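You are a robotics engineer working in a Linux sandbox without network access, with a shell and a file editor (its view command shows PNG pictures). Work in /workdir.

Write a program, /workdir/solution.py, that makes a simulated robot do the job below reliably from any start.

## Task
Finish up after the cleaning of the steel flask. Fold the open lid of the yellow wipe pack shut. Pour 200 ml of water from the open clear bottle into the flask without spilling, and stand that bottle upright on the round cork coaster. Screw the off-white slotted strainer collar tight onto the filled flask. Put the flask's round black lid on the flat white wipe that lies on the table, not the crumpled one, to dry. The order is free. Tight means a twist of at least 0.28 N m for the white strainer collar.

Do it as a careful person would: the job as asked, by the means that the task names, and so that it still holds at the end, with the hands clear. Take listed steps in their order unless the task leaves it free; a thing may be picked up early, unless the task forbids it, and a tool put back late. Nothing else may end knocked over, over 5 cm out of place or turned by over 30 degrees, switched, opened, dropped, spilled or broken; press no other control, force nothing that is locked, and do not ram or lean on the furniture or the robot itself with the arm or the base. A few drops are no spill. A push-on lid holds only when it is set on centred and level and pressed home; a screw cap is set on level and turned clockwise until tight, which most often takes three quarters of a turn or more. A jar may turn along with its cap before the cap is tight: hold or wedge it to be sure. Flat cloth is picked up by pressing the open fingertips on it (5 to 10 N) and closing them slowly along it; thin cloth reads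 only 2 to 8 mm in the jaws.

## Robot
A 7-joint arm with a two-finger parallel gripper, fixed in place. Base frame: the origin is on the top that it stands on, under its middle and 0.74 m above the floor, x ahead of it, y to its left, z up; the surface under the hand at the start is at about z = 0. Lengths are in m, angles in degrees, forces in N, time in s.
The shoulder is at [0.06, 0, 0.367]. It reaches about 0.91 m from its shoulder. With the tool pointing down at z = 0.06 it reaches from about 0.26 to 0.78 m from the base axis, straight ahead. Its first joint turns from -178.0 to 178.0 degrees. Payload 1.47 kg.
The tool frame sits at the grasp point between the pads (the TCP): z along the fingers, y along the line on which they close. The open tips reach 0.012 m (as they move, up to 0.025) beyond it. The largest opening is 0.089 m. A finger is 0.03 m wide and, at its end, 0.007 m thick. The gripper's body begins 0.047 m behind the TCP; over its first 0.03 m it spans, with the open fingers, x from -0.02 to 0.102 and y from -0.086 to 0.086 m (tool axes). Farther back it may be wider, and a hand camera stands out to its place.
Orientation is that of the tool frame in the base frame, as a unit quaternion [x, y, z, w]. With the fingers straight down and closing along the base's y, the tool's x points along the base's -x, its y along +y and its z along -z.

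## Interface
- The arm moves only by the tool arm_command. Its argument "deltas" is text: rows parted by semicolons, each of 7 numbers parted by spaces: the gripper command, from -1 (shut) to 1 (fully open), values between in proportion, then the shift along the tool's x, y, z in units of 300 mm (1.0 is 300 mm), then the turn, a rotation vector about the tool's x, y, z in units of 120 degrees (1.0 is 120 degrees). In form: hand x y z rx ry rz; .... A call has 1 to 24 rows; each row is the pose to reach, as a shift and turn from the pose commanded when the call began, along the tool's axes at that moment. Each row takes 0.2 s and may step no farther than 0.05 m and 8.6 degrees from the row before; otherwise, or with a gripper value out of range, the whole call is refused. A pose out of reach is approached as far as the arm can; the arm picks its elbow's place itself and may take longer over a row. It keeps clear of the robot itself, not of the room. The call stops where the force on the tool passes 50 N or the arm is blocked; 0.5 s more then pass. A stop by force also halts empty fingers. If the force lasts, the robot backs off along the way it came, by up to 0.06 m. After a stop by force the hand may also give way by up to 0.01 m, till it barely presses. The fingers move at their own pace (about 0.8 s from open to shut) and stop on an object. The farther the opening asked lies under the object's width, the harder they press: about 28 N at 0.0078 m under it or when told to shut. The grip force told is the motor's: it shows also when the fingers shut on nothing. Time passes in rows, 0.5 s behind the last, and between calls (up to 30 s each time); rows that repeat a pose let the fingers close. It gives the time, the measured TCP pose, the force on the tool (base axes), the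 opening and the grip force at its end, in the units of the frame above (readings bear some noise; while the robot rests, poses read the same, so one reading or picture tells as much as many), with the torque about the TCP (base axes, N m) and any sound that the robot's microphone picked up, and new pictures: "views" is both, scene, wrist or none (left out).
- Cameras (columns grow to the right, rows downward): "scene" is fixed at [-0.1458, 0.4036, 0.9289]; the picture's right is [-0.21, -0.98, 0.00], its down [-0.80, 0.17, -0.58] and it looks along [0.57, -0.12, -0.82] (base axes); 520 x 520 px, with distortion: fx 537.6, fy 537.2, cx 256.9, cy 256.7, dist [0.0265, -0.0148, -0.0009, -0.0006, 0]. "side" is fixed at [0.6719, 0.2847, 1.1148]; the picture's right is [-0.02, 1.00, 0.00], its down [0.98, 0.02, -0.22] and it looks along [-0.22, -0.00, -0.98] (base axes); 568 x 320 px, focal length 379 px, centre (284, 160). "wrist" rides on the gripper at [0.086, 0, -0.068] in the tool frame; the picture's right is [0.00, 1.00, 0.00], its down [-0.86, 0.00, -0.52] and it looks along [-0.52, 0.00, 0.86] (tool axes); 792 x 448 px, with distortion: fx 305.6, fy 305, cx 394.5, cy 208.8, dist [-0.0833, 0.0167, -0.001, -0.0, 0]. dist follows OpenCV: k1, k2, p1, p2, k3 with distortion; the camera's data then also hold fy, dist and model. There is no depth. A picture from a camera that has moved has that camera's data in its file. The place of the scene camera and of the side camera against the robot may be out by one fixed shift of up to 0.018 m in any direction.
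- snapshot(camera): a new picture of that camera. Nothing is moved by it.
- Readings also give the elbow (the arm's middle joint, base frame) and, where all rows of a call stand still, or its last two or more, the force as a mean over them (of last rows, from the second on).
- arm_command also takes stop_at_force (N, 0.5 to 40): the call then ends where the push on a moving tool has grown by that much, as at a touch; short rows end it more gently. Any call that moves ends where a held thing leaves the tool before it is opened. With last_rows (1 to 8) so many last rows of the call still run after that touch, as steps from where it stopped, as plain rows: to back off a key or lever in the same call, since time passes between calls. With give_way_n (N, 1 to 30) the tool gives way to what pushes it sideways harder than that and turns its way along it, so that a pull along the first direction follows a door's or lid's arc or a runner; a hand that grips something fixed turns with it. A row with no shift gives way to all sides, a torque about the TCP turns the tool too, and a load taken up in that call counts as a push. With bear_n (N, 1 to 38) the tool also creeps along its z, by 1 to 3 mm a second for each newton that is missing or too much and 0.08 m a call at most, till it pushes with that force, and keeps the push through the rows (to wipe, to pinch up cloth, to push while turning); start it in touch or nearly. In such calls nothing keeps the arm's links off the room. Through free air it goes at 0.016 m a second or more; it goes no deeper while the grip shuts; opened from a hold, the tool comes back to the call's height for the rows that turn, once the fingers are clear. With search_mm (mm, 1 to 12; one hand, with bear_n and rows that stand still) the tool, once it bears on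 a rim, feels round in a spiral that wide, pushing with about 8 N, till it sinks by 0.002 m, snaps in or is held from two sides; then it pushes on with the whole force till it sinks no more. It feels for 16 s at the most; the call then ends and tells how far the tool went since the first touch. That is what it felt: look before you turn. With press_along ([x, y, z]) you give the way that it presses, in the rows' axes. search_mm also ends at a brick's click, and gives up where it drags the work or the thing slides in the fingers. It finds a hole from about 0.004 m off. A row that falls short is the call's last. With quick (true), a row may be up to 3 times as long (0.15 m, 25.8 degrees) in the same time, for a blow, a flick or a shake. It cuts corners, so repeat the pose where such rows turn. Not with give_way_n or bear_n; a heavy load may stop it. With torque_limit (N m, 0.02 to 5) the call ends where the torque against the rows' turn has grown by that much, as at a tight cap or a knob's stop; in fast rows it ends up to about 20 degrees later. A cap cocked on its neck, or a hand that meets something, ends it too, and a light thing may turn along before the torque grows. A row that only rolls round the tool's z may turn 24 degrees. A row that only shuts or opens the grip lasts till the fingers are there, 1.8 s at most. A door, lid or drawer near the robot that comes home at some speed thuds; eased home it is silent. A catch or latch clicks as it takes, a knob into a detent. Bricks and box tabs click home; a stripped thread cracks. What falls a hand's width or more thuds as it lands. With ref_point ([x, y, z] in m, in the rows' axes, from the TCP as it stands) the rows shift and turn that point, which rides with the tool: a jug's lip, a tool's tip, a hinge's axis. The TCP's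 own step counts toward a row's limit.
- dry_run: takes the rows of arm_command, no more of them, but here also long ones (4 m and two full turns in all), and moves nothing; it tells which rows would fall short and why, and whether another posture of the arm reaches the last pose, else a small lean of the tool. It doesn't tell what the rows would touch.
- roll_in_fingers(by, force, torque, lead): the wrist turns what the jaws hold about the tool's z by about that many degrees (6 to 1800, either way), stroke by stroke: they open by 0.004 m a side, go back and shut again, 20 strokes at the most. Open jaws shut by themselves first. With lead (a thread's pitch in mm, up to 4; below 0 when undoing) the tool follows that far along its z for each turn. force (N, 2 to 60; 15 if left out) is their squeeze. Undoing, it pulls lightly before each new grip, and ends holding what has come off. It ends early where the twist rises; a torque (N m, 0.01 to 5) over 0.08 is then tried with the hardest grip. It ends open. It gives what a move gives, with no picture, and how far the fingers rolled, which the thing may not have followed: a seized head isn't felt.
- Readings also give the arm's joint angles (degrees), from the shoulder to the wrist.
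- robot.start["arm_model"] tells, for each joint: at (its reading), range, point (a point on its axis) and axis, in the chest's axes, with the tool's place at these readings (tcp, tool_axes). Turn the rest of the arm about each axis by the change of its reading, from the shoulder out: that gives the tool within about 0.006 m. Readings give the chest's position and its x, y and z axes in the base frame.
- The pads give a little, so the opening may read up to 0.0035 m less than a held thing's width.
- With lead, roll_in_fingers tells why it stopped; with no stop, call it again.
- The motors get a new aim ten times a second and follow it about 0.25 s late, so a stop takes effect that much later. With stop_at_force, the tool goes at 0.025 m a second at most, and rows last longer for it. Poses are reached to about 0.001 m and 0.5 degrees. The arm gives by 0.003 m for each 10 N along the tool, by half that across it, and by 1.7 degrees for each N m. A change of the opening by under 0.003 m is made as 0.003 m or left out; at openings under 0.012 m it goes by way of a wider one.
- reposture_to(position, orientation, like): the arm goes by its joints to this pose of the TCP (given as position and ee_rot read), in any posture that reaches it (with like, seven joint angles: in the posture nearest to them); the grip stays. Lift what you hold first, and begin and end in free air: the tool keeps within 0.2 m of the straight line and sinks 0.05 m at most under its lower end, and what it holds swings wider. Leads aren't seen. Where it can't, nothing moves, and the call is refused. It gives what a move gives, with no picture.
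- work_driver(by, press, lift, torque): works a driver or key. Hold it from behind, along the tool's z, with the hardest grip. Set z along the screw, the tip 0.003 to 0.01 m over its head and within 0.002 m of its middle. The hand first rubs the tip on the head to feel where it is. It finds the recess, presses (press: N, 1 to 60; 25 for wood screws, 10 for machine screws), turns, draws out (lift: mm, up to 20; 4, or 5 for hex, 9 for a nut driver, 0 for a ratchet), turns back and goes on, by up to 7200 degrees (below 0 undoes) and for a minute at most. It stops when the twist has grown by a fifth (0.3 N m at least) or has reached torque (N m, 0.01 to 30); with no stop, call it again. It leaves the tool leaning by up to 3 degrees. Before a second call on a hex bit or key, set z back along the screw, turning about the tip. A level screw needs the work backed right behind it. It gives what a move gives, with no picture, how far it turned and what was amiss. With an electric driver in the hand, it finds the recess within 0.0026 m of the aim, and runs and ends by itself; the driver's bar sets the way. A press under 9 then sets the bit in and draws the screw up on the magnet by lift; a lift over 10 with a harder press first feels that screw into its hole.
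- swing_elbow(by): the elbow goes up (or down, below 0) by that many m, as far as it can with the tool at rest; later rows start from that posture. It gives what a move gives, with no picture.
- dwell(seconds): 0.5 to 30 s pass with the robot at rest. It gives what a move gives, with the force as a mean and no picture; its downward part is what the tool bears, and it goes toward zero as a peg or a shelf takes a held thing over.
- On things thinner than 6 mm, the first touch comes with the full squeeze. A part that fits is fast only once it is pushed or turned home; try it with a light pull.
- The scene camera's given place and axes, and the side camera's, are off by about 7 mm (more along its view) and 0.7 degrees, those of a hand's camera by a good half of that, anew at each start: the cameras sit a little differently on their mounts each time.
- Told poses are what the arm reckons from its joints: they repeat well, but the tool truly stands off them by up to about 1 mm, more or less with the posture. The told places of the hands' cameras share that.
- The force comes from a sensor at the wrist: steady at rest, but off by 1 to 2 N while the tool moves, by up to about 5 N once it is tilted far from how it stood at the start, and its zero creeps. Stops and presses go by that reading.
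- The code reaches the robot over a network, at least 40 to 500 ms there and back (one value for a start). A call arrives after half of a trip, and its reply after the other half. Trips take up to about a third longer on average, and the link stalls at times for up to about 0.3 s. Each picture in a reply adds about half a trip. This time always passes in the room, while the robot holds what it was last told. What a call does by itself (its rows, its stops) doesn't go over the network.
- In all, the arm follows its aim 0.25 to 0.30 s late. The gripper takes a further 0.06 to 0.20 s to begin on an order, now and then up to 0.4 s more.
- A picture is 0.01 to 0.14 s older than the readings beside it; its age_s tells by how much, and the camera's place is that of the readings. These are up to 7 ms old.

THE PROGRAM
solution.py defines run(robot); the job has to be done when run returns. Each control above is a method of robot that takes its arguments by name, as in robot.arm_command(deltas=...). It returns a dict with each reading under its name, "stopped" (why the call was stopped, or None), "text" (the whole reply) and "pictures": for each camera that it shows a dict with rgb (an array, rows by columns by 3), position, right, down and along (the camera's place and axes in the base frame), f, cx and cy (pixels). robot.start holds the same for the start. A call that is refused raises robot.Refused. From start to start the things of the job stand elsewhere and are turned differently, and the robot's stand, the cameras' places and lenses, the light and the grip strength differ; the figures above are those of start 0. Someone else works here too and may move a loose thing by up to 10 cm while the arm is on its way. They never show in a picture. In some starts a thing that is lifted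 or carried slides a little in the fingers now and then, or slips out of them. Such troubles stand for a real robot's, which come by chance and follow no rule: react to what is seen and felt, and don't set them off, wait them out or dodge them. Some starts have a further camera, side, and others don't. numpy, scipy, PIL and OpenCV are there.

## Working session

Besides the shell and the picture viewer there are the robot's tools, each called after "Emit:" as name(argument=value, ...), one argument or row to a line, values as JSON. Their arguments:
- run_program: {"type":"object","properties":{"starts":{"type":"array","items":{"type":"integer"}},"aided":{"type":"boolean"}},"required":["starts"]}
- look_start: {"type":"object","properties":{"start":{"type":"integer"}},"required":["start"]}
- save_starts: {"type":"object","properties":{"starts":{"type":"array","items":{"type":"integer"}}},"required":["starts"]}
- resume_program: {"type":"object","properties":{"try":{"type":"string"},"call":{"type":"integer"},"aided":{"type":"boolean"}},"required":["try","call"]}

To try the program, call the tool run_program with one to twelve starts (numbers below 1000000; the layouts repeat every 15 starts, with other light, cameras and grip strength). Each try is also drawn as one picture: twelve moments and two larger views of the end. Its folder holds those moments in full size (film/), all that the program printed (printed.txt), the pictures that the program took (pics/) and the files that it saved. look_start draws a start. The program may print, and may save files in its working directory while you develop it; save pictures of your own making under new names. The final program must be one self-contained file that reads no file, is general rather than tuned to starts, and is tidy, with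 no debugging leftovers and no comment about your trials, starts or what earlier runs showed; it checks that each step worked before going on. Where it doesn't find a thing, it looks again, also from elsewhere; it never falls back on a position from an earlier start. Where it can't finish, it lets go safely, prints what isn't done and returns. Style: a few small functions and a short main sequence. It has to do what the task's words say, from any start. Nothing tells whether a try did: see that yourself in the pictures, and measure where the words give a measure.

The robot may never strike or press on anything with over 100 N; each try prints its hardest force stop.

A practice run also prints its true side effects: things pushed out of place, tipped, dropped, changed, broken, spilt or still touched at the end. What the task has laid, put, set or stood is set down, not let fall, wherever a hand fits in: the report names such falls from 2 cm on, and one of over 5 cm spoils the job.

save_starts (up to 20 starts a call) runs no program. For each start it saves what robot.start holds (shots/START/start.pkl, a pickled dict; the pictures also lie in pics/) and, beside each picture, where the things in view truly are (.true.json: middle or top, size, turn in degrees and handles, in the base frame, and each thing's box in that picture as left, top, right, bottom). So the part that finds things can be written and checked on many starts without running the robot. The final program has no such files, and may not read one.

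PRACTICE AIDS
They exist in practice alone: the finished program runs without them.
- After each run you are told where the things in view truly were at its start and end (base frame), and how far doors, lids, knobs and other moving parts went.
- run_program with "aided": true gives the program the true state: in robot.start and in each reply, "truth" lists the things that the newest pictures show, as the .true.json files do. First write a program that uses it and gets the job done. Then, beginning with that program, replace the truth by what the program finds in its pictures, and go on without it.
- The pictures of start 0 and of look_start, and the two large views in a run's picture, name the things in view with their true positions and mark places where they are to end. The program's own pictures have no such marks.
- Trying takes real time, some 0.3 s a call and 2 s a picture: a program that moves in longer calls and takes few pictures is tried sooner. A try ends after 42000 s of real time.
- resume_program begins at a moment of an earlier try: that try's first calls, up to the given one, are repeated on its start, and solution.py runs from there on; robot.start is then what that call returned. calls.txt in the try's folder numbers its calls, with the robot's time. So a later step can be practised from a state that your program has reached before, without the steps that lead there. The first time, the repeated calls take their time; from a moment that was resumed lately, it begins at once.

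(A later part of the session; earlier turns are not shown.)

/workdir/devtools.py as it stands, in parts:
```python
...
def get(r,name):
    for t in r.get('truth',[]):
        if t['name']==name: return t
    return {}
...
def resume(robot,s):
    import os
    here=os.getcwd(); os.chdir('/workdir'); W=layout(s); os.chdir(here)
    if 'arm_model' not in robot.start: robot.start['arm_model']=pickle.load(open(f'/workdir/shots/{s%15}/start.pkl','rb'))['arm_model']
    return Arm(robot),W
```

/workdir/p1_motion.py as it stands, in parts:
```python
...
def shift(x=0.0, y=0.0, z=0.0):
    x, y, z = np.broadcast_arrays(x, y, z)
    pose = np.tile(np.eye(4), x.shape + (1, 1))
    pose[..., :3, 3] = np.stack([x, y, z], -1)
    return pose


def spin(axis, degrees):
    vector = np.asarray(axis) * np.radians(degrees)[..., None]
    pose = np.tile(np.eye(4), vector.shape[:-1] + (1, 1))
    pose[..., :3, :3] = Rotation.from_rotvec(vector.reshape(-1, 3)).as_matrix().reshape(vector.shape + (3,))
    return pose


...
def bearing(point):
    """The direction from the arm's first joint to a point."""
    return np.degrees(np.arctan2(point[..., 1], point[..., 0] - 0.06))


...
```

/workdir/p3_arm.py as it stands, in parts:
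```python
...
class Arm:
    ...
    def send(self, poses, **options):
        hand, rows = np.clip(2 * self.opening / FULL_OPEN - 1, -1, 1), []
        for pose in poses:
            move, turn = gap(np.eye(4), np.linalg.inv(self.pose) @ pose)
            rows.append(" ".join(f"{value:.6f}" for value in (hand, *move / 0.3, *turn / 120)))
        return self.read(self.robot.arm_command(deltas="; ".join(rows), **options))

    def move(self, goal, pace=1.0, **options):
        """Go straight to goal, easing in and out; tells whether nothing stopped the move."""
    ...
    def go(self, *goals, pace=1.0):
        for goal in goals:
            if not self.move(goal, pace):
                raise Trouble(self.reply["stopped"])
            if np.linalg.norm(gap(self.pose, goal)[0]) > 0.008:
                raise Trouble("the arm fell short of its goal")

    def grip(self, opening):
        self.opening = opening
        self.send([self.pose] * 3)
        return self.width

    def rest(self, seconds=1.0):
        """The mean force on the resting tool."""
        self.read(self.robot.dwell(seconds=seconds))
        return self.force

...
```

```bash
cd /workdir && ls && cat p1_motion.py
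```

```text
__pycache__
base.py
devtools.py
fitik.py
handview.py
kin.py
mont.py
ortho.py
p1_motion.py
p2_plan.py
p3_arm.py
pics
plate.py
runs
shots
solution.py
spheres.py
start0
truth.py
v
import cv2
import numpy as np
from scipy.spatial.transform import Rotation

X, Y, Z = np.eye(3)
FULL_OPEN = 0.0888
RNG = np.random.default_rng(1)


class Trouble(Exception):
    """A step did not go as planned."""


# ---------------------------------------------------------------- poses (4 x 4, in batches)

def shift(x=0.0, y=0.0, z=0.0):
    x, y, z = np.broadcast_arrays(x, y, z)
    pose = np.tile(np.eye(4), x.shape + (1, 1))
    pose[..., :3, 3] = np.stack([x, y, z], -1)
    return pose


def spin(axis, degrees):
    vector = np.asarray(axis) * np.radians(degrees)[..., None]
    pose = np.tile(np.eye(4), vector.shape[:-1] + (1, 1))
    pose[..., :3, :3] = Rotation.from_rotvec(vector.reshape(-1, 3)).as_matrix().reshape(vector.shape + (3,))
    return pose


def aim(heading, pitch, roll=0.0):
    """The fingers point along heading, pitch degrees below level; roll 0 has the camera on top."""
    return spin(Z, heading) @ spin(Y, 90.0 + pitch) @ spin(Z, 180.0 + roll)


def gap(a, b):
    """Shift and rotation vector (degrees) from pose a to pose b, in the base's axes."""
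    turn = b[..., :3, :3] @ np.swapaxes(a[..., :3, :3], -1, -2)
    return b[..., :3, 3] - a[..., :3, 3], Rotation.from_matrix(turn).as_rotvec(degrees=True)


def between(a, b, share):
    move, turn = gap(a, b)
    pose = spin(turn, share) @ a
    pose[..., :3, 3] = a[..., :3, 3] + move * share
    return pose


def steps_between(a, b, length, angle):
    move, turn = gap(a, b)
    longest = max(np.linalg.norm(move, axis=-1).max() / length, np.linalg.norm(turn, axis=-1).max() / angle)
    return max(1, int(np.ceil(longest)))


def apply(pose, points):
    return points @ np.swapaxes(pose[..., :3, :3], -1, -2) + pose[..., None, :3, 3]


def bearing(point):
    """The direction from the arm's first joint to a point."""
    return np.degrees(np.arctan2(point[..., 1], point[..., 0] - 0.06))


# ---------------------------------------------------------------- the arm's model

def hand_balls(width):
    """Balls (x, y, z, radius; tool frame) that cover the hand; the first twelve are the fingers."""
    tip = finger_tip(width)
    fingers = [(x, width / 2 + 0.0035, tip - back, 0.0065) for x in (-0.009, 0.009) for back in (0.0065, 0.02)]
    fingers += [(0, width / 2 + 0.008, tip - 0.04, 0.016), (0, width / 2 + 0.022, -0.06, 0.021)]
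    sides = [(0, 0.032, -0.07, 0.027), (0, 0.024, -0.11, 0.04), (0, 0.05, -0.147, 0.017)]
    middle = [(0, 0, -0.07, 0.026), (0.086, 0, -0.072, 0.024), (0.055, 0, -0.095, 0.015),
              (-0.034, 0, -0.085, 0.034), (0, 0, -0.15, 0.046), (0, 0, -0.19, 0.047), (0, 0, -0.24, 0.052)]
    mirror = np.array([1, -1, 1, 1])
    return np.vstack([fingers, fingers * mirror, sides, sides * mirror, middle])


def finger_tip(width):
    """How far the fingertips reach beyond the TCP at this opening."""
    return 0.025 - 0.013 * (width / FULL_OPEN) ** 2


class Model:
    """Kinematics of the arm, for many postures at once."""

    def __init__(self, start):
        model, chest = start["arm_model"], np.array(start["chest position"])
        self.at = np.radians(model["at"])
        self.limits = np.radians(np.clip(model["range"], [[-168]] * 3 + [[8], [-168], [-85], [-168]],
                                         [[168], [112], [168], [168], [168], [140], [168]]))
        self.points = np.array(model["point"]) + chest
        self.axes = np.array(model["axis"]) / np.linalg.norm(model["axis"], axis=1, keepdims=True)
        self.tool = shift(*(np.array(model["tcp"]) + chest))
        self.tool[:3, :3] = Rotation.from_matrix(np.transpose(model["tool_axes"])).as_matrix()

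    def forward(self, q):
        """The tool's pose, and a point on each joint's axis and that axis."""
        pose, points, axes = np.tile(np.eye(4), (len(q), 1, 1)), [], []
        for point, axis, angle in zip(self.points, self.axes, np.degrees(q - self.at).T):
            points.append(pose[:, :3, :3] @ point + pose[:, :3, 3])
            axes.append(pose[:, :3, :3] @ axis)
            pose = pose @ (shift(*point) @ spin(axis, angle) @ shift(*-point))
        return pose @ self.tool, np.stack(points, 1), np.stack(axes, 1)

    def track(self, q, goal, rounds=2, pull=0.0):
        """Least joint motion toward goal, as the arm does it; pull draws the elbow upright."""
        for _ in range(rounds):
            pose, points, axes = self.forward(q)
            move, turn = gap(pose, goal)
            jac = np.concatenate([np.cross(axes, pose[:, None, :3, 3] - points), 0.3 * axes], 2)
            wish = -pull * q * np.eye(7)[2]
            error = np.hstack([move, 0.3 * np.radians(turn)]) - np.einsum("nji,nj->ni", jac, wish)
            effort = np.linalg.solve(np.swapaxes(jac, 1, 2) @ jac + 1e-4 * np.eye(6), error[..., None])
            step = (jac @ effort)[..., 0] + wish
            step /= np.maximum(1.0, np.abs(step).max(1, keepdims=True) / 0.4)
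            q = np.clip(q + step, *self.limits.T)
        return q

    def postures(self, goal):
        """For each goal, one posture that may reach it, with the elbow about upright."""
        q = np.tile(np.radians([0.0, 10, 0, 100, 0, 50, 0]), (len(goal), 1))
        q[:, 0] = np.radians(bearing(goal[:, :3, 3]))
        q[:, 4] = RNG.choice([0, 0, -1.3, 1.3, -2.5, 2.5], len(goal))
        q[:, 6] = RNG.choice([0, 0, -1.5, 1.5, -2.5, 2.5], len(goal))
        return self.track(self.track(q, goal, 22, pull=0.3), goal, 5)

    def balls(self, q, width):
        """The tool's pose, and centres and radii of balls that cover the hand and the arm."""
        pose, points, axes = self.forward(q)
        hand = hand_balls(width)
        wrist, elbow, shoulder = points[:, 5], points[:, 3], points[:, 1]
        links = [(wrist + side * axes[:, 5], 0.052) for side in (-0.025, 0.025)]
        links += [(wrist - back * axes[:, 4], 0.055) for back in (0.06, 0.12, 0.18, 0.24, 0.3)]
        links += [(wrist - back * axes[:, 4] - 0.05 * axes[:, 5], 0.042) for back in (0.0, 0.06, 0.12)]
        links += [(wrist - 0.28 * axes[:, 4] - 0.07 * axes[:, 3], 0.05)]
        links += [(elbow + side * axes[:, 3], 0.065) for side in (0.0, -0.06)]
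        links += [(shoulder + 0.17 * axes[:, 2], 0.07)]
        centres = np.concatenate([apply(pose, hand[:, :3]), np.stack([c for c, _ in links], 1)], 1)
        return pose, centres, np.append(hand[:, 3], [radius for _, radius in links])
```

```bash
cd /workdir && cat p2_plan.py p3_arm.py devtools.py solution.py
```

```text
from p1_motion import *
# ---------------------------------------------------------------- what stands where

# Round things as stacks of (radius, top) cylinders.
SHAPES = {
    "flask": [(0.033, 0.198), (0.027, 0.213)],
    "bottle": [(0.035, 0.145), (0.028, 0.157), (0.021, 0.179)],
    "capped bottle": [(0.031, 0.145), (0.02, 0.167)],
    "collar": [(0.032, 0.037)],
    "lid": [(0.037, 0.025)],
    "cup": [(0.038, 0.052)],
}
PACK_HEIGHT, HINGE_BACK, HINGE_HEIGHT, FLAP_LENGTH = 0.051, 0.028, 0.049, 0.061
CLUTTER_HEIGHT = 0.035
# The robot's own mast, base plate and column as (x, y, radius, top).
STAND = [(-0.095, 0.165, 0.05, 2.0)] + [(x, y, 0.085, 0.1) for x in (-0.07, 0.07) for y in (-0.065, 0.04, 0.15)]
COLUMN = (0.06, 0.0, 0.085, 0.45)
CELL, MAP_ORIGIN, MAP_SIZE = 0.004, np.array([-0.5, -1.0]), (450, 500)


class World:
    """The table top and the poses of the things on it (a thing's frame is under its middle)."""

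    def __init__(self):
        self.top, self.at, self.flap_open = 0.0, {}, True
        self.to_clutter = self.to_edge = np.ones(MAP_SIZE)

    def posts(self, skip):
        posts = [(*self.at[name][:2, 3], radius, self.at[name][2, 3] + top)
                 for name, shape in SHAPES.items() if name in self.at and name not in skip for radius, top in shape]
        if "pack" in self.at and "pack" not in skip:
            parts = [(x, y, 0.04, PACK_HEIGHT) for x in (-0.028, 0.028) for y in (-0.078, -0.026, 0.026, 0.078)]
            parts += [(-0.044, y, 0.02, 0.11) for y in (-0.03, 0.0, 0.03) if self.flap_open]
            posts += [(*(self.at["pack"] @ (x, y, 0, 1))[:2], radius, self.top + top) for x, y, radius, top in parts]
        return np.array(posts + STAND + [COLUMN])

    def lookup(self, grid, points):
        cell = np.clip(((points[..., :2] - MAP_ORIGIN) / CELL).astype(int), 0, np.array(MAP_SIZE) - 1)
        return grid[cell[..., 0], cell[..., 1]]

    def distances(self, points, skip):
        """From each point to each standing thing; the last is the robot's column."""
        posts = self.posts(skip)
        side = np.hypot(points[..., :1] - posts[:, 0], points[..., 1:2] - posts[:, 1]) - posts[:, 2]
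        return np.hypot(np.maximum(side, 0), np.maximum(points[..., 2:] - posts[:, 3], 0))

    def room(self, centres, radii, load, skip):
        """The least free space round the arm's balls and round the points of its load."""
        each = self.distances(centres, skip)
        each[:, -3:, -1] = 1.0
        height = centres[..., 2] - self.top
        low = np.hypot(self.lookup(self.to_clutter, centres), np.maximum(height - CLUTTER_HEIGHT, 0))
        height[:, :12] += 0.012
        free = np.minimum.reduce([each.min(-1), low, height, self.lookup(self.to_edge, centres)]) - radii
        if load is None:
            return free.min(1)
        low = np.hypot(self.lookup(self.to_clutter, load), np.maximum(load[..., 2] - self.top - CLUTTER_HEIGHT, 0))
        return np.minimum.reduce([free.min(1), self.distances(load, skip).min((1, 2)), low.min(1) + 0.01])


def skin(name):
    """Points on the surface of a round thing, in its own frame."""
    rings, foot = [], 0.0
    for radius, top in SHAPES[name]:
        rings += [(radius, z) for z in np.linspace(foot, top, int((top - foot) / 0.04) + 2)]
        foot = top
    return np.array([(r * np.cos(a), r * np.sin(a), z) for r, z in rings for a in np.arange(10) * np.pi / 5])


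class Plans:
    """A batch of candidate motions, followed as the arm would follow them and weeded out as they grow."""

    def __init__(self, model, world, q, **notes):
        self.model, self.world = model, world
        self.notes = dict(q=q, first_q=q, pose=model.forward(q)[0], cost=np.zeros(len(q)), **notes)

    def __len__(self):
        return len(self["q"])

    def __getitem__(self, key):
        return self.notes[key]

    def __setitem__(self, key, value):
        self.notes[key] = value

    def keep(self, chosen):
        self.notes = {key: value[chosen] for key, value in self.notes.items()}
        if not len(self):
            raise Trouble("found no clear way")
        return self

    def branch(self, best, total):
        """Go on with many copies of the cheapest plans."""
        return self.keep(np.resize(np.argsort(self["cost"])[:best], total))

    def draw(self, low, high):
        return RNG.uniform(low, high, len(self))

    def go(self, label, goal, width, load=None, skip=(), least=0.005):
        """Add a straight move; a load is the name of a thing that is held as self["hold"]."""
        self["from"], self[label] = self["pose"], np.broadcast_to(goal, self["pose"].shape)
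        self["tightest"] = np.ones(len(self))
        steps = steps_between(self["from"], self[label], 0.03, 7.0)
        for step in range(1, steps + 1):
            wanted = between(self["from"], self[label], step / steps)
            q = self.model.track(self["q"], wanted)
            pose, centres, radii = self.model.balls(q, width)
            points = apply(pose @ self["hold"], skin(load)) if load else None
            free = self.world.room(centres, radii, points, (load, *skip))
            move, turn = gap(pose, wanted)
            stride = np.linalg.norm(q - self["q"], axis=1)
            self["cost"] = self["cost"] + 0.1 * stride + 0.5 * stride ** 2
            self["q"], self["tightest"] = q, np.minimum(self["tightest"], free)
            self.keep((free > least) & (np.linalg.norm(move, axis=1) < 0.001) & (np.linalg.norm(turn, axis=1) < 0.5))
        near_limit = np.minimum(self["q"] - self.model.limits[:, 0], self.model.limits[:, 1] - self["q"]).min(1)
        self["cost"] = self["cost"] + 2.0 * np.maximum(0, 1 - self["tightest"] / 0.035) ** 2 + np.maximum(0, 0.25 - near_limit)
        self["pose"] = self[label]
        return self

    def best(self):
        return {key: value[np.argmin(self["cost"])] for key, value in self.notes.items()}
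from p2_plan import *
# ---------------------------------------------------------------- driving the robot

class Arm:
    """Moves the tool to poses in the base frame and keeps the newest readings."""

    def __init__(self, robot):
        self.robot, self.model = robot, Model(robot.start)
        self.opening = robot.start["width"]
        self.read(robot.start)

    def read(self, reply):
        self.reply, self.width = reply, reply["width"]
        self.pose = shift(*reply["position"])
        self.pose[:3, :3] = Rotation.from_quat(reply["ee_rot"]).as_matrix()
        self.q = np.radians(reply["joint angles"])
        self.force = np.array(reply.get("mean force", reply["contact_force"]))
        return reply

    def send(self, poses, **options):
        hand, rows = np.clip(2 * self.opening / FULL_OPEN - 1, -1, 1), []
        for pose in poses:
            move, turn = gap(np.eye(4), np.linalg.inv(self.pose) @ pose)
            rows.append(" ".join(f"{value:.6f}" for value in (hand, *move / 0.3, *turn / 120)))
        return self.read(self.robot.arm_command(deltas="; ".join(rows), **options))

    def move(self, goal, pace=1.0, **options):
        """Go straight to goal, easing in and out; tells whether nothing stopped the move."""
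        start = self.pose
        rows = steps_between(start, goal, 0.028 * pace, 4.8 * pace) + 1
        calls = -(-rows // 23)
        ease = (1 - np.cos(np.linspace(0, np.pi, -(-rows // calls) + 1)[1:])) / 2
        for call in range(calls):
            if self.send([between(start, goal, (call + share) / calls) for share in ease], **options)["stopped"]:
                return False
        return True

    def go(self, *goals, pace=1.0):
        for goal in goals:
            if not self.move(goal, pace):
                raise Trouble(self.reply["stopped"])
            if np.linalg.norm(gap(self.pose, goal)[0]) > 0.008:
                raise Trouble("the arm fell short of its goal")

    def grip(self, opening):
        self.opening = opening
        self.send([self.pose] * 3)
        return self.width

    def rest(self, seconds=1.0):
        """The mean force on the resting tool."""
        self.read(self.robot.dwell(seconds=seconds))
        return self.force

    def reposture(self, q):
        pose = self.model.forward(q[None])[0][0]
        self.read(self.robot.reposture_to(position=pose[:3, 3].tolist(), like=np.degrees(q).tolist(),
                                          orientation=Rotation.from_matrix(pose[:3, :3]).as_quat().tolist()))

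    def picture(self, camera="wrist"):
        return self.robot.snapshot(camera=camera)["pictures"][camera]
from p3_arm import *
import json, pickle
NAMES={'steel flask':'flask','water bottle':'bottle','frosted bottle':'capped bottle','white strainer collar':'collar','black flask lid':'lid','steel cup':'cup','coaster':'coaster','folded wipe':'wipe'}
def layout(s):
    """true world of a layout from the saved truth (fixed things follow the pack)"""
    from truth import truth
    T=truth(s%15); w=World(); w.top=T['steel flask']['foot_top_z'][0]
    L=T['wipe pack lid']; ax=np.array(L['axis']); u=np.array([-ax[1],ax[0]]); u/=np.linalg.norm(u)
    yaw=np.degrees(np.arctan2(u[1],u[0])); c=np.array(L['pivot'][:2])+0.028*u
    w.at['pack']=shift(c[0],c[1],w.top)@spin(Z,yaw)
    p0=shift(0.582+0.028*.9207,0.485-0.028*.3903,0)@spin(Z,-22.97)
    w.rel=w.at['pack']@np.linalg.inv(p0)
    for n,p in (('collar',(0.467,0.269)),('cup',(0.363,0.394)),('capped bottle',(0.428,0.123))):
        w.at[n]=shift(*(w.rel@(*p,0,1))[:3])
    for k,n in NAMES.items():
        if k in T: w.at[n]=shift(*T[k]['centre'][:2],w.top)
    return w
def brief(r,tag=''):
    print(tag,'t',r['t'],'p',r['position'],'F',r.get('mean force',r['contact_force']),'T',r['wrist_torque'],'w',r['width'],'ff',r['finger_force'],{k:v for k,v in r.items() if k not in ('t','position','mean force','contact_force','wrist_torque','width','finger_force','joint angles','elbow','text','truth','pictures','ee_rot','chest position','chest axes','stops so far',"joints allow a turn about the tool's z of") and v is not None},flush=True)
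def tr(r,*names):
    for t in r.get('truth',[]):
        if any(n in t['name'] for n in names): print('   ',{k:v for k,v in t.items() if k not in('box','size')})
def get(r,name):
    for t in r.get('truth',[]):
        if t['name']==name: return t
    return {}
def yaw(pose): return np.degrees(np.arctan2(pose[1,1],pose[0,1]))
def resume(robot,s):
    import os
    here=os.getcwd(); os.chdir('/workdir'); W=layout(s); os.chdir(here)
    if 'arm_model' not in robot.start: robot.start['arm_model']=pickle.load(open(f'/workdir/shots/{s%15}/start.pkl','rb'))['arm_model']
    return Arm(robot),W
import sys,os; sys.path.insert(0,'/workdir')
from devtools import *
np.set_printoptions(suppress=True,precision=3)
def run(robot):
    a,W=resume(robot,3); a.opening=0
    foot=W.at['flask'][:3,3].copy()
    def show(tag):
        r=a.reply; f=get(r,'steel flask'); c=get(r,'white strainer collar')
        print(tag,'y%.0f'%yaw(a.pose),r['position'],'F',a.force,'Tz',r['wrist_torque'][2],'M',mom()[:2],'w',r['width'],r.get('heard') or '',(r['stopped'] or '')[:50],'|',f.get('centre',[0,0])[:2],f.get('yaw'),f.get('tilt'),c.get('centre',[0,0,0])[2],c.get('yaw'))
    def mom(): return np.array(a.reply['wrist_torque'])-T0+np.cross(a.pose[:3,3]-foot,a.force-F0)
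    def servo(load,turn=0,**kw):
        M=mom(); h=a.pose[2,3]-foot[2]; dz=np.clip(-(load-(a.force-F0)[2])*0.0007,-0.008,0.008)
        rad=spin(Z,bearing(foot))[:3,0]
        d=np.array([M[1]/h*0.0008,-M[0]/h*0.0008,dz])+0.25*dz*rad
        n=max(2,int(np.ceil(abs(turn)/6)))
        a.send([shift(*d*min(1,k/n))@a.pose@spin(Z,turn*min(1,k/n)) for k in range(1,n+3)],views='wrist',**kw)
    F0=np.array([-0.3,0,-0.1]); T0=np.array([0,-0.02,0.]); done=False
    for stroke in range(4):
        a.grip(0.078); g=W.at['flask']@shift(0,0,0.227-0.002*stroke)@aim(bearing(foot)+ 120,90.); a.go(g)
        F0=a.rest(1); T0=np.array(a.reply['wrist_torque']); a.grip(0)
        for k in range(4): servo(18); show('p')
        for k in range(8):
            servo(18,30,torque_limit=0.09); show('t')
            if a.reply['stopped'] or abs(a.reply['wrist_torque'][2]-T0[2])>0.12: done=True; break
        for k in range(4): servo(0)
        show('e')
        if done: break
    a.grip(0.08); a.send([a.pose],views='wrist'); show('open')
    g=W.at['flask']@shift(0,0,0.235-0.047+0.008)@aim(bearing(foot),90.); a.go(g)
    F0=a.rest(1); T0=np.array(a.reply['wrist_torque'])
    a.move(shift(0,0,-0.02)@g,0.2,stop_at_force=3,views='wrist'); show('touch')
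    for k in range(8): servo(44); show('P')
    for k in range(10): servo(44,2); show('T')
```

```bash
cd /workdir && ls runs && cat runs/013_start3/printed.txt | cut -c1-260 && cat runs/013_start3/calls.txt | cut -c1-250 | tail -70
```

```text
002_start0
003_start0
004_start18
005_start3
006_start3
007_start3
008_start3
009_start3
010_start3
011_start3
012_start3
013_start3
p y54 [0.6019, 0.2435, 0.2271] F [-0.62  0.37 10.47] Tz -0.02 M [-0.3    0.183] w 0.0632   | [0.602, 0.243] -31.0 0 0.221 135.0
p y54 [0.6018, 0.2438, 0.2274] F [-3.69 -2.13 18.02] Tz 0.0 M [ 0.168 -0.453] w 0.0632   | [0.602, 0.243] -31.0 0 0.221 135.0
p y54 [0.6018, 0.2438, 0.2274] F [-0.06 -0.51 16.63] Tz 0.01 M [-0.252  0.352] w 0.0632   | [0.602, 0.243] -31.0 0 0.221 135.0
p y54 [0.6018, 0.2438, 0.2273] F [-2.   -2.11 17.38] Tz 0.02 M [ 0.132 -0.129] w 0.0632   | [0.602, 0.243] -31.0 0 0.221 135.0
t y24 [0.602, 0.2439, 0.227] F [-0.07 -0.18 16.22] Tz 0.05 M [-0.246  0.346] w 0.0632   | [0.602, 0.243] -31.0 0 0.22 106.0
t y-6 [0.6023, 0.2437, 0.2263] F [-2.7  -2.08 18.36] Tz 0.06 M [ 0.322 -0.085] w 0.0632   | [0.602, 0.243] -31.0 0 0.22 76.0
t y-36 [0.6024, 0.2435, 0.2259] F [-2.06 -0.78 16.91] Tz 0.07 M [ 0.174 -0.09 ] w 0.0632   | [0.602, 0.243] -31.0 0 0.22 46.0
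t y-66 [0.6027, 0.2432, 0.2257] F [-1.05 -1.1  16.42] Tz 0.06 M [ 0.07  -0.087] w 0.0632   | [0.602, 0.243] -31.0 0 0.219 16.0
t y-96 [0.6028, 0.2429, 0.2253] F [ 0.4   0.88 15.41] Tz 0.04 M [-0.521  0.069] w 0.0632   | [0.603, 0.243] -31.0 0 0.219 -14.0
t y-126 [0.6031, 0.2433, 0.2247] F [-2.54 -2.74 19.55] Tz 0.05 M [ 0.47  -0.361] w 0.0632   | [0.603, 0.244] -32.0 0 0.219 -44.0
t y-156 [0.602, 0.2428, 0.2245] F [ 1.15  0.48 15.99] Tz 0.02 M [-0.352  0.46 ] w 0.0632   | [0.602, 0.243] -32.0 0 0.218 -74.0
t y174 [0.6026, 0.2428, 0.2239] F [-1.12 -2.2  18.06] Tz 0.06 M [0.428 0.18 ] w 0.0632   | [0.603, 0.243] -33.0 0 0.218 -104.0
e y174 [0.6021, 0.242, 0.224] F [-0.02  0.78 -0.1 ] Tz 0.02 M [-0.096  0.007] w 0.0632   | [0.602, 0.243] -33.0 0 0.218 -104.0
p y80 [0.6017, 0.2424, 0.2254] F [ 0.98  0.07 11.47] Tz 0.01 M [-0.082  0.356] w 0.0632   | [0.602, 0.243] -33.0 0 0.218 -105.0
p y80 [0.6027, 0.2427, 0.2253] F [ 0.35  0.21 17.82] Tz 0.01 M [-0.192  0.268] w 0.0632   | [0.602, 0.243] -33.0 0 0.218 -105.0
p y80 [0.6027, 0.2427, 0.2252] F [-2.23 -1.48 18.62] Tz 0.04 M [ 0.198 -0.354] w 0.0632   | [0.602, 0.243] -33.0 0 0.218 -105.0
p y80 [0.6027, 0.2427, 0.2252] F [ 0.36  0.23 16.85] Tz 0.0 M [-0.176  0.211] w 0.0632   | [0.602, 0.243] -33.0 0 0.218 -105.0
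t y80 [0.6027, 0.2427, 0.2252] F [ 0.1  0.  16.6] Tz -0.02 M [-0.154  0.132] w 0.0632   | [0.602, 0.243] -33.0 0 0.218 -105.0
t y80 [0.6027, 0.2427, 0.2252] F [ 0.4  0.  16.5] Tz 0.0 M [-0.174  0.2  ] w 0.0632   | [0.602, 0.243] -33.0 0 0.218 -105.0
t y80 [0.6027, 0.2427, 0.2252] F [ 0.5  0.  16.5] Tz 0.0 M [-0.164  0.232] w 0.0632   | [0.602, 0.243] -33.0 0 0.218 -105.0
t y80 [0.6027, 0.2427, 0.2252] F [ 0.4  0.  16.5] Tz 0.0 M [-0.164  0.21 ] w 0.0632   | [0.602, 0.243] -33.0 0 0.218 -105.0
t y80 [0.6027, 0.2427, 0.2252] F [ 0.3  0.1 16.6] Tz 0.0 M [-0.197  0.167] w 0.0632   | [0.602, 0.243] -33.0 0 0.218 -105.0
t y80 [0.6027, 0.2427, 0.2252] F [ 0.4  0.  16.6] Tz 0.0 M [-0.154  0.2  ] w 0.0632   | [0.602, 0.243] -33.0 0 0.218 -105.0
t y80 [0.6027, 0.2427, 0.2252] F [ 0.5  0.  16.7] Tz 0.0 M [-0.165  0.222] w 0.0632   | [0.602, 0.243] -33.0 0 0.218 -105.0
t y80 [0.6027, 0.2427, 0.2252] F [ 0.4  0.  16.6] Tz 0.0 M [-0.154  0.2  ] w 0.0632   | [0.602, 0.243] -33.0 0 0.218 -105.0
e y80 [0.603, 0.2435, 0.2254] F [-0.06  0.49 -0.15] Tz 0.0 M [-0.01   0.028] w 0.0632   | [0.602, 0.244] -33.0 0 0.218 -105.0
p y80 [0.6022, 0.2431, 0.2256] F [ 0.26  1.6  12.06] Tz -0.01 M [-0.427  0.202] w 0.0632   | [0.601, 0.244] -33.0 0 0.218 -105.0
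p y80 [0.6026, 0.2438, 0.2255] F [ 0.93  1.07 17.36] Tz 0.01 M [-0.425  0.355] w 0.0632   | [0.601, 0.244] -33.0 0 0.218 -105.0
p y80 [0.6033, 0.2441, 0.2254] F [-3.66 -1.24 19.9 ] Tz 0.0 M [ 0.074 -0.665] w 0.0632   | [0.602, 0.244] -33.0 0 0.218 -105.0
p y80 [0.603, 0.2441, 0.2254] F [ 1.8  -0.18 16.31] Tz 0.01 M [-0.169  0.535] w 0.0632   | [0.602, 0.244] -33.0 0 0.218 -105.0
t y80 [0.603, 0.2441, 0.2254] F [ 1.8 -0.2 16.3] Tz 0.02 M [-0.164  0.535] w 0.0632   | [0.602, 0.244] -33.0 0 0.218 -105.0
t y80 [0.603, 0.2441, 0.2254] F [ 1.8 -0.2 16.3] Tz 0.02 M [-0.144  0.515] w 0.0632   | [0.602, 0.244] -33.0 0 0.218 -105.0
t y80 [0.603, 0.2441, 0.2254] F [ 1.8 -0.2 16.3] Tz 0.03 M [-0.154  0.515] w 0.0632   | [0.602, 0.244] -33.0 0 0.218 -105.0
t y80 [0.603, 0.2441, 0.2254] F [ 1.8 -0.2 16.3] Tz 0.02 M [-0.154  0.515] w 0.0632   | [0.602, 0.244] -33.0 0 0.218 -105.0
t y80 [0.603, 0.2441, 0.2254] F [ 1.8 -0.2 16.3] Tz 0.02 M [-0.144  0.505] w 0.0632   | [0.602, 0.245] -33.0 0 0.218 -105.0
t y80 [0.603, 0.2441, 0.2254] F [ 1.8 -0.2 16.3] Tz 0.02 M [-0.154  0.505] w 0.0632   | [0.602, 0.245] -33.0 0 0.218 -105.0
t y80 [0.603, 0.2441, 0.2254] F [ 1.8 -0.2 16.2] Tz 0.03 M [-0.144  0.505] w 0.0632   | [0.602, 0.245] -33.0 0 0.218 -105.0
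t y80 [0.603, 0.2441, 0.2254] F [ 1.8 -0.1 16.3] Tz 0.03 M [-0.177  0.495] w 0.0632   | [0.602, 0.245] -33.0 0 0.218 -105.0
e y81 [0.6026, 0.2462, 0.2255] F [-0.04 -0.69 -0.21] Tz -0.02 M [-0.012 -0.023] w 0.0632   | [0.601, 0.247] -33.0 0 0.218 -105.0
p y81 [0.6023, 0.246, 0.2265] F [ 0.88  0.9  11.97] Tz 0.0 M [-0.174  0.357] w 0.0632   | [0.601, 0.247] -33.0 0 0.218 -105.0
p y81 [0.6024, 0.2461, 0.2265] F [-1.31  0.7  17.92] Tz -0.01 M [-0.169 -0.103] w 0.0632   | [0.601, 0.247] -33.0 0 0.218 -105.0
p y81 [0.6023, 0.2461, 0.2265] F [ 0.73  0.24 18.89] Tz 0.02 M [-0.062  0.341] w 0.0632   | [0.601, 0.247] -33.0 0 0.218 -105.0
p y81 [0.6028, 0.2462, 0.2265] F [-3.09 -0.73 18.36] Tz 0.0 M [ 0.128 -0.553] w 0.0632   | [0.601, 0.247] -33.0 0 0.218 -105.0
t y81 [0.6028, 0.2462, 0.2265] F [-3.1 -0.7 18.3] Tz -0.01 M [ 0.131 -0.566] w 0.0632   | [0.601, 0.247] -33.0 0 0.218 -105.0
t y81 [0.6028, 0.2462, 0.2265] F [-3.  -0.7 18.2] Tz -0.01 M [ 0.131 -0.533] w 0.0632   | [0.601, 0.247] -33.0 0 0.218 -105.0
t y81 [0.6024, 0.2462, 0.2265] F [ 0.2  0.2 17.8] Tz 0.02 M [-0.154  0.149] w 0.0632   | [0.601, 0.247] -33.0 0 0.218 -105.0
t y81 [0.6024, 0.2462, 0.2265] F [-0.1 -0.1 17.9] Tz 0.0 M [-0.046  0.091] w 0.0632   | [0.601, 0.247] -33.0 0 0.218 -105.0
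t y81 [0.6024, 0.2462, 0.2265] F [-0.2  0.  17.9] Tz 0.01 M [-0.089  0.059] w 0.0632   | [0.601, 0.247] -33.0 0 0.218 -105.0
t y81 [0.6024, 0.2462, 0.2265] F [-0.1  0.1 17.9] Tz 0.0 M [-0.121  0.091] w 0.0632   | [0.601, 0.247] -33.0 0 0.218 -105.0
t y81 [0.6024, 0.2462, 0.2265] F [-0.2  0.1 18. ] Tz 0.0 M [-0.131  0.059] w 0.0632   | [0.601, 0.247] -33.0 0 0.218 -105.0
t y81 [0.6024, 0.2462, 0.2265] F [-0.2  0.  17.9] Tz 0.01 M [-0.089  0.049] w 0.0632   | [0.601, 0.247] -33.0 0 0.218 -105.0
e y81 [0.6022, 0.2483, 0.2266] F [-0.02  0.29  0.16] Tz 0.01 M [-0.081 -0.043] w 0.0632   | [0.6, 0.249] -32.0 0 0.218 -104.0
open y81 [0.6022, 0.2483, 0.2265] F [-0.11  0.04  0.21] Tz 0.01 M [ 0.006 -0.014] w 0.0803   | [0.6, 0.249] -32.0 0 0.218 -104.0
Traceback (most recent call last):
  File "solution.py", line 29, in run
    g=W.at['flask']@shift(0,0,0.235-0.047+0.008)@aim(bearing(foot),90.); a.go(g)
                                                                         ~~~~^^^
  File "/workdir/p3_arm.py", line 40, in go
    if not self.move(goal, pace):
           ~~~~~~~~~^^^^^^^^^^^^
  File "/workdir/p3_arm.py", line 34, in move
    if self.send([between(start, goal, (call + share) / calls) for share in ease], **options)["stopped"]:
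       ~~~~~~~~~^^^^^^^^^^^^^^^^^^^^^^^^^^^^^^^^^^^^^^^^^^^^^^^^^^^^^^^^^^^^^^^^^^^^^^^^^^^^^
  File "/workdir/p3_arm.py", line 25, in send
    return self.read(self.robot.arm_command(deltas="; ".join(rows), **options))
                     ~~~~~~~~~~~~~~~~~~~~~~^^^^^^^^^^^^^^^^^^^^^^^^^^^^^^^^^^^
Refused: row 1 steps farther than a row can; nothing moved
54 103.7 s arm_command
55 106.6 s arm_command
56 108.1 s arm_command
57 109.5 s arm_command
58 111.0 s arm_command
59 112.6 s arm_command
60 114.3 s arm_command
61 117.5 s arm_command
62 120.7 s arm_command
63 122.3 s dwell
64 124.7 s arm_command
65 126.1 s arm_command
66 127.5 s arm_command
67 129.0 s arm_command
68 130.6 s arm_command
69 131.5 s arm_command
70 132.4 s arm_command
71 133.2 s arm_command
72 134.1 s arm_command
73 135.0 s arm_command
74 136.0 s arm_command
75 136.9 s arm_command
76 137.8 s arm_command
77 138.9 s arm_command
78 140.3 s arm_command
79 141.8 s arm_command
80 143.3 s arm_command
81 145.0 s arm_command
82 146.0 s arm_command
83 147.7 s dwell
84 149.8 s arm_command
85 151.2 s arm_command
86 152.7 s arm_command
87 154.4 s arm_command
88 155.9 s arm_command
89 156.8 s arm_command
90 157.6 s arm_command
91 158.5 s arm_command
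92 159.4 s arm_command
93 160.3 s arm_command
94 161.2 s arm_command
95 162.1 s arm_command
96 163.0 s arm_command
97 164.1 s arm_command
98 165.5 s arm_command
99 167.0 s arm_command
100 168.5 s arm_command
101 170.2 s arm_command
102 171.2 s arm_command
103 172.8 s dwell
104 174.4 s arm_command
105 175.8 s arm_command
106 177.5 s arm_command
107 178.9 s arm_command
108 180.4 s arm_command
109 181.3 s arm_command
110 182.2 s arm_command
111 183.1 s arm_command
112 184.0 s arm_command
113 184.8 s arm_command
114 185.7 s arm_command
115 186.6 s arm_command
116 187.5 s arm_command
117 189.0 s arm_command
118 190.5 s arm_command
119 191.9 s arm_command
120 193.4 s arm_command
121 195.1 s arm_command
122 195.9 s arm_command
123 197.2 s arm_command
```

```bash
cd /workdir
cat > solution.py <<'E'
import sys,os; sys.path.insert(0,'/workdir')
from devtools import *
np.set_printoptions(suppress=True,precision=3)
def run(robot):
    a,W=resume(robot,3); a.opening=0
    foot=W.at['flask'][:3,3].copy()
    def show(tag):
        r=a.reply; f=get(r,'steel flask'); c=get(r,'white strainer collar')
        print(tag,'j%.0f'%np.degrees(a.q[6]),'z',r['position'][2],'F',(a.force-F0).round(1),'Tz %.2f'%(r['wrist_torque'][2]-T0[2]),'M',mom()[:2].round(2),r.get('heard') or '',(r['stopped'] or '')[:30],'|',f.get('centre',[0,0])[:2],f.get('yaw'),f.get('tilt'),c.get('centre',[0,0,0])[2],c.get('yaw'))
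    def mom(): return np.array(a.reply['wrist_torque'])-T0+np.cross(a.pose[:3,3]-foot,a.force-F0)
    def servo(load,turn=0,view=False,**kw):
        M=mom(); h=a.pose[2,3]-foot[2]; dz=np.clip(-(load-(a.force-F0)[2])*0.0007,-0.008,0.008)
        rad=spin(Z,bearing(foot))[:3,0]
        d=np.array([M[1]/h*0.0004,-M[0]/h*0.0004,dz])+0.25*dz*rad
        n=max(2,int(np.ceil(abs(turn)/8)))
        if view: kw['views']='wrist'
        a.send([shift(*d*min(1,k/n))@a.pose@spin(Z,turn*min(1,k/n)) for k in range(1,n+3)],**kw)
    def roll(by):
        n=int(abs(by)/20)+1
        a.send([a.pose@spin(Z,by*k/n) for k in range(1,n+1)])
    done=False
    for stroke in range(3):
        a.grip(0.078); roll(-150-np.degrees(a.q[6]))
        g=a.pose.copy(); g[:3,3]=foot+(0,0,0.228-0.003*stroke); a.go(g)
        F0=a.rest(1); T0=np.array(a.reply['wrist_torque']); a.grip(0)
        for k in range(3): servo(16)
        show('p')
        for k in range(10):
            servo(16,30,view=k%3==0,torque_limit=0.1)
            if k%3==0: show('t')
            if a.reply['stopped'] or abs(a.reply['wrist_torque'][2]-T0[2])>0.12: done=True; show('stop'); print(a.reply['text'][:300]); break
        for k in range(3): servo(0)
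        show('e')
        if done: break
    a.grip(0.08); roll(-np.degrees(a.q[6])); a.send([a.pose],views='wrist'); show('open')
    g=a.pose.copy(); g[:3,3]=foot+(0,0,0.235-0.047+0.008); a.go(g)
    F0=a.rest(1); T0=np.array(a.reply['wrist_torque'])
    a.move(shift(0,0,-0.02)@g,0.2,stop_at_force=3,views='wrist'); show('touch')
    for k in range(7): servo(42); show('P')
    for k in range(10): servo(42,2,view=True); show('T')
    for k in range(16): servo(42,-2,view=True); show('U')
E
```

```text
(no output)
```

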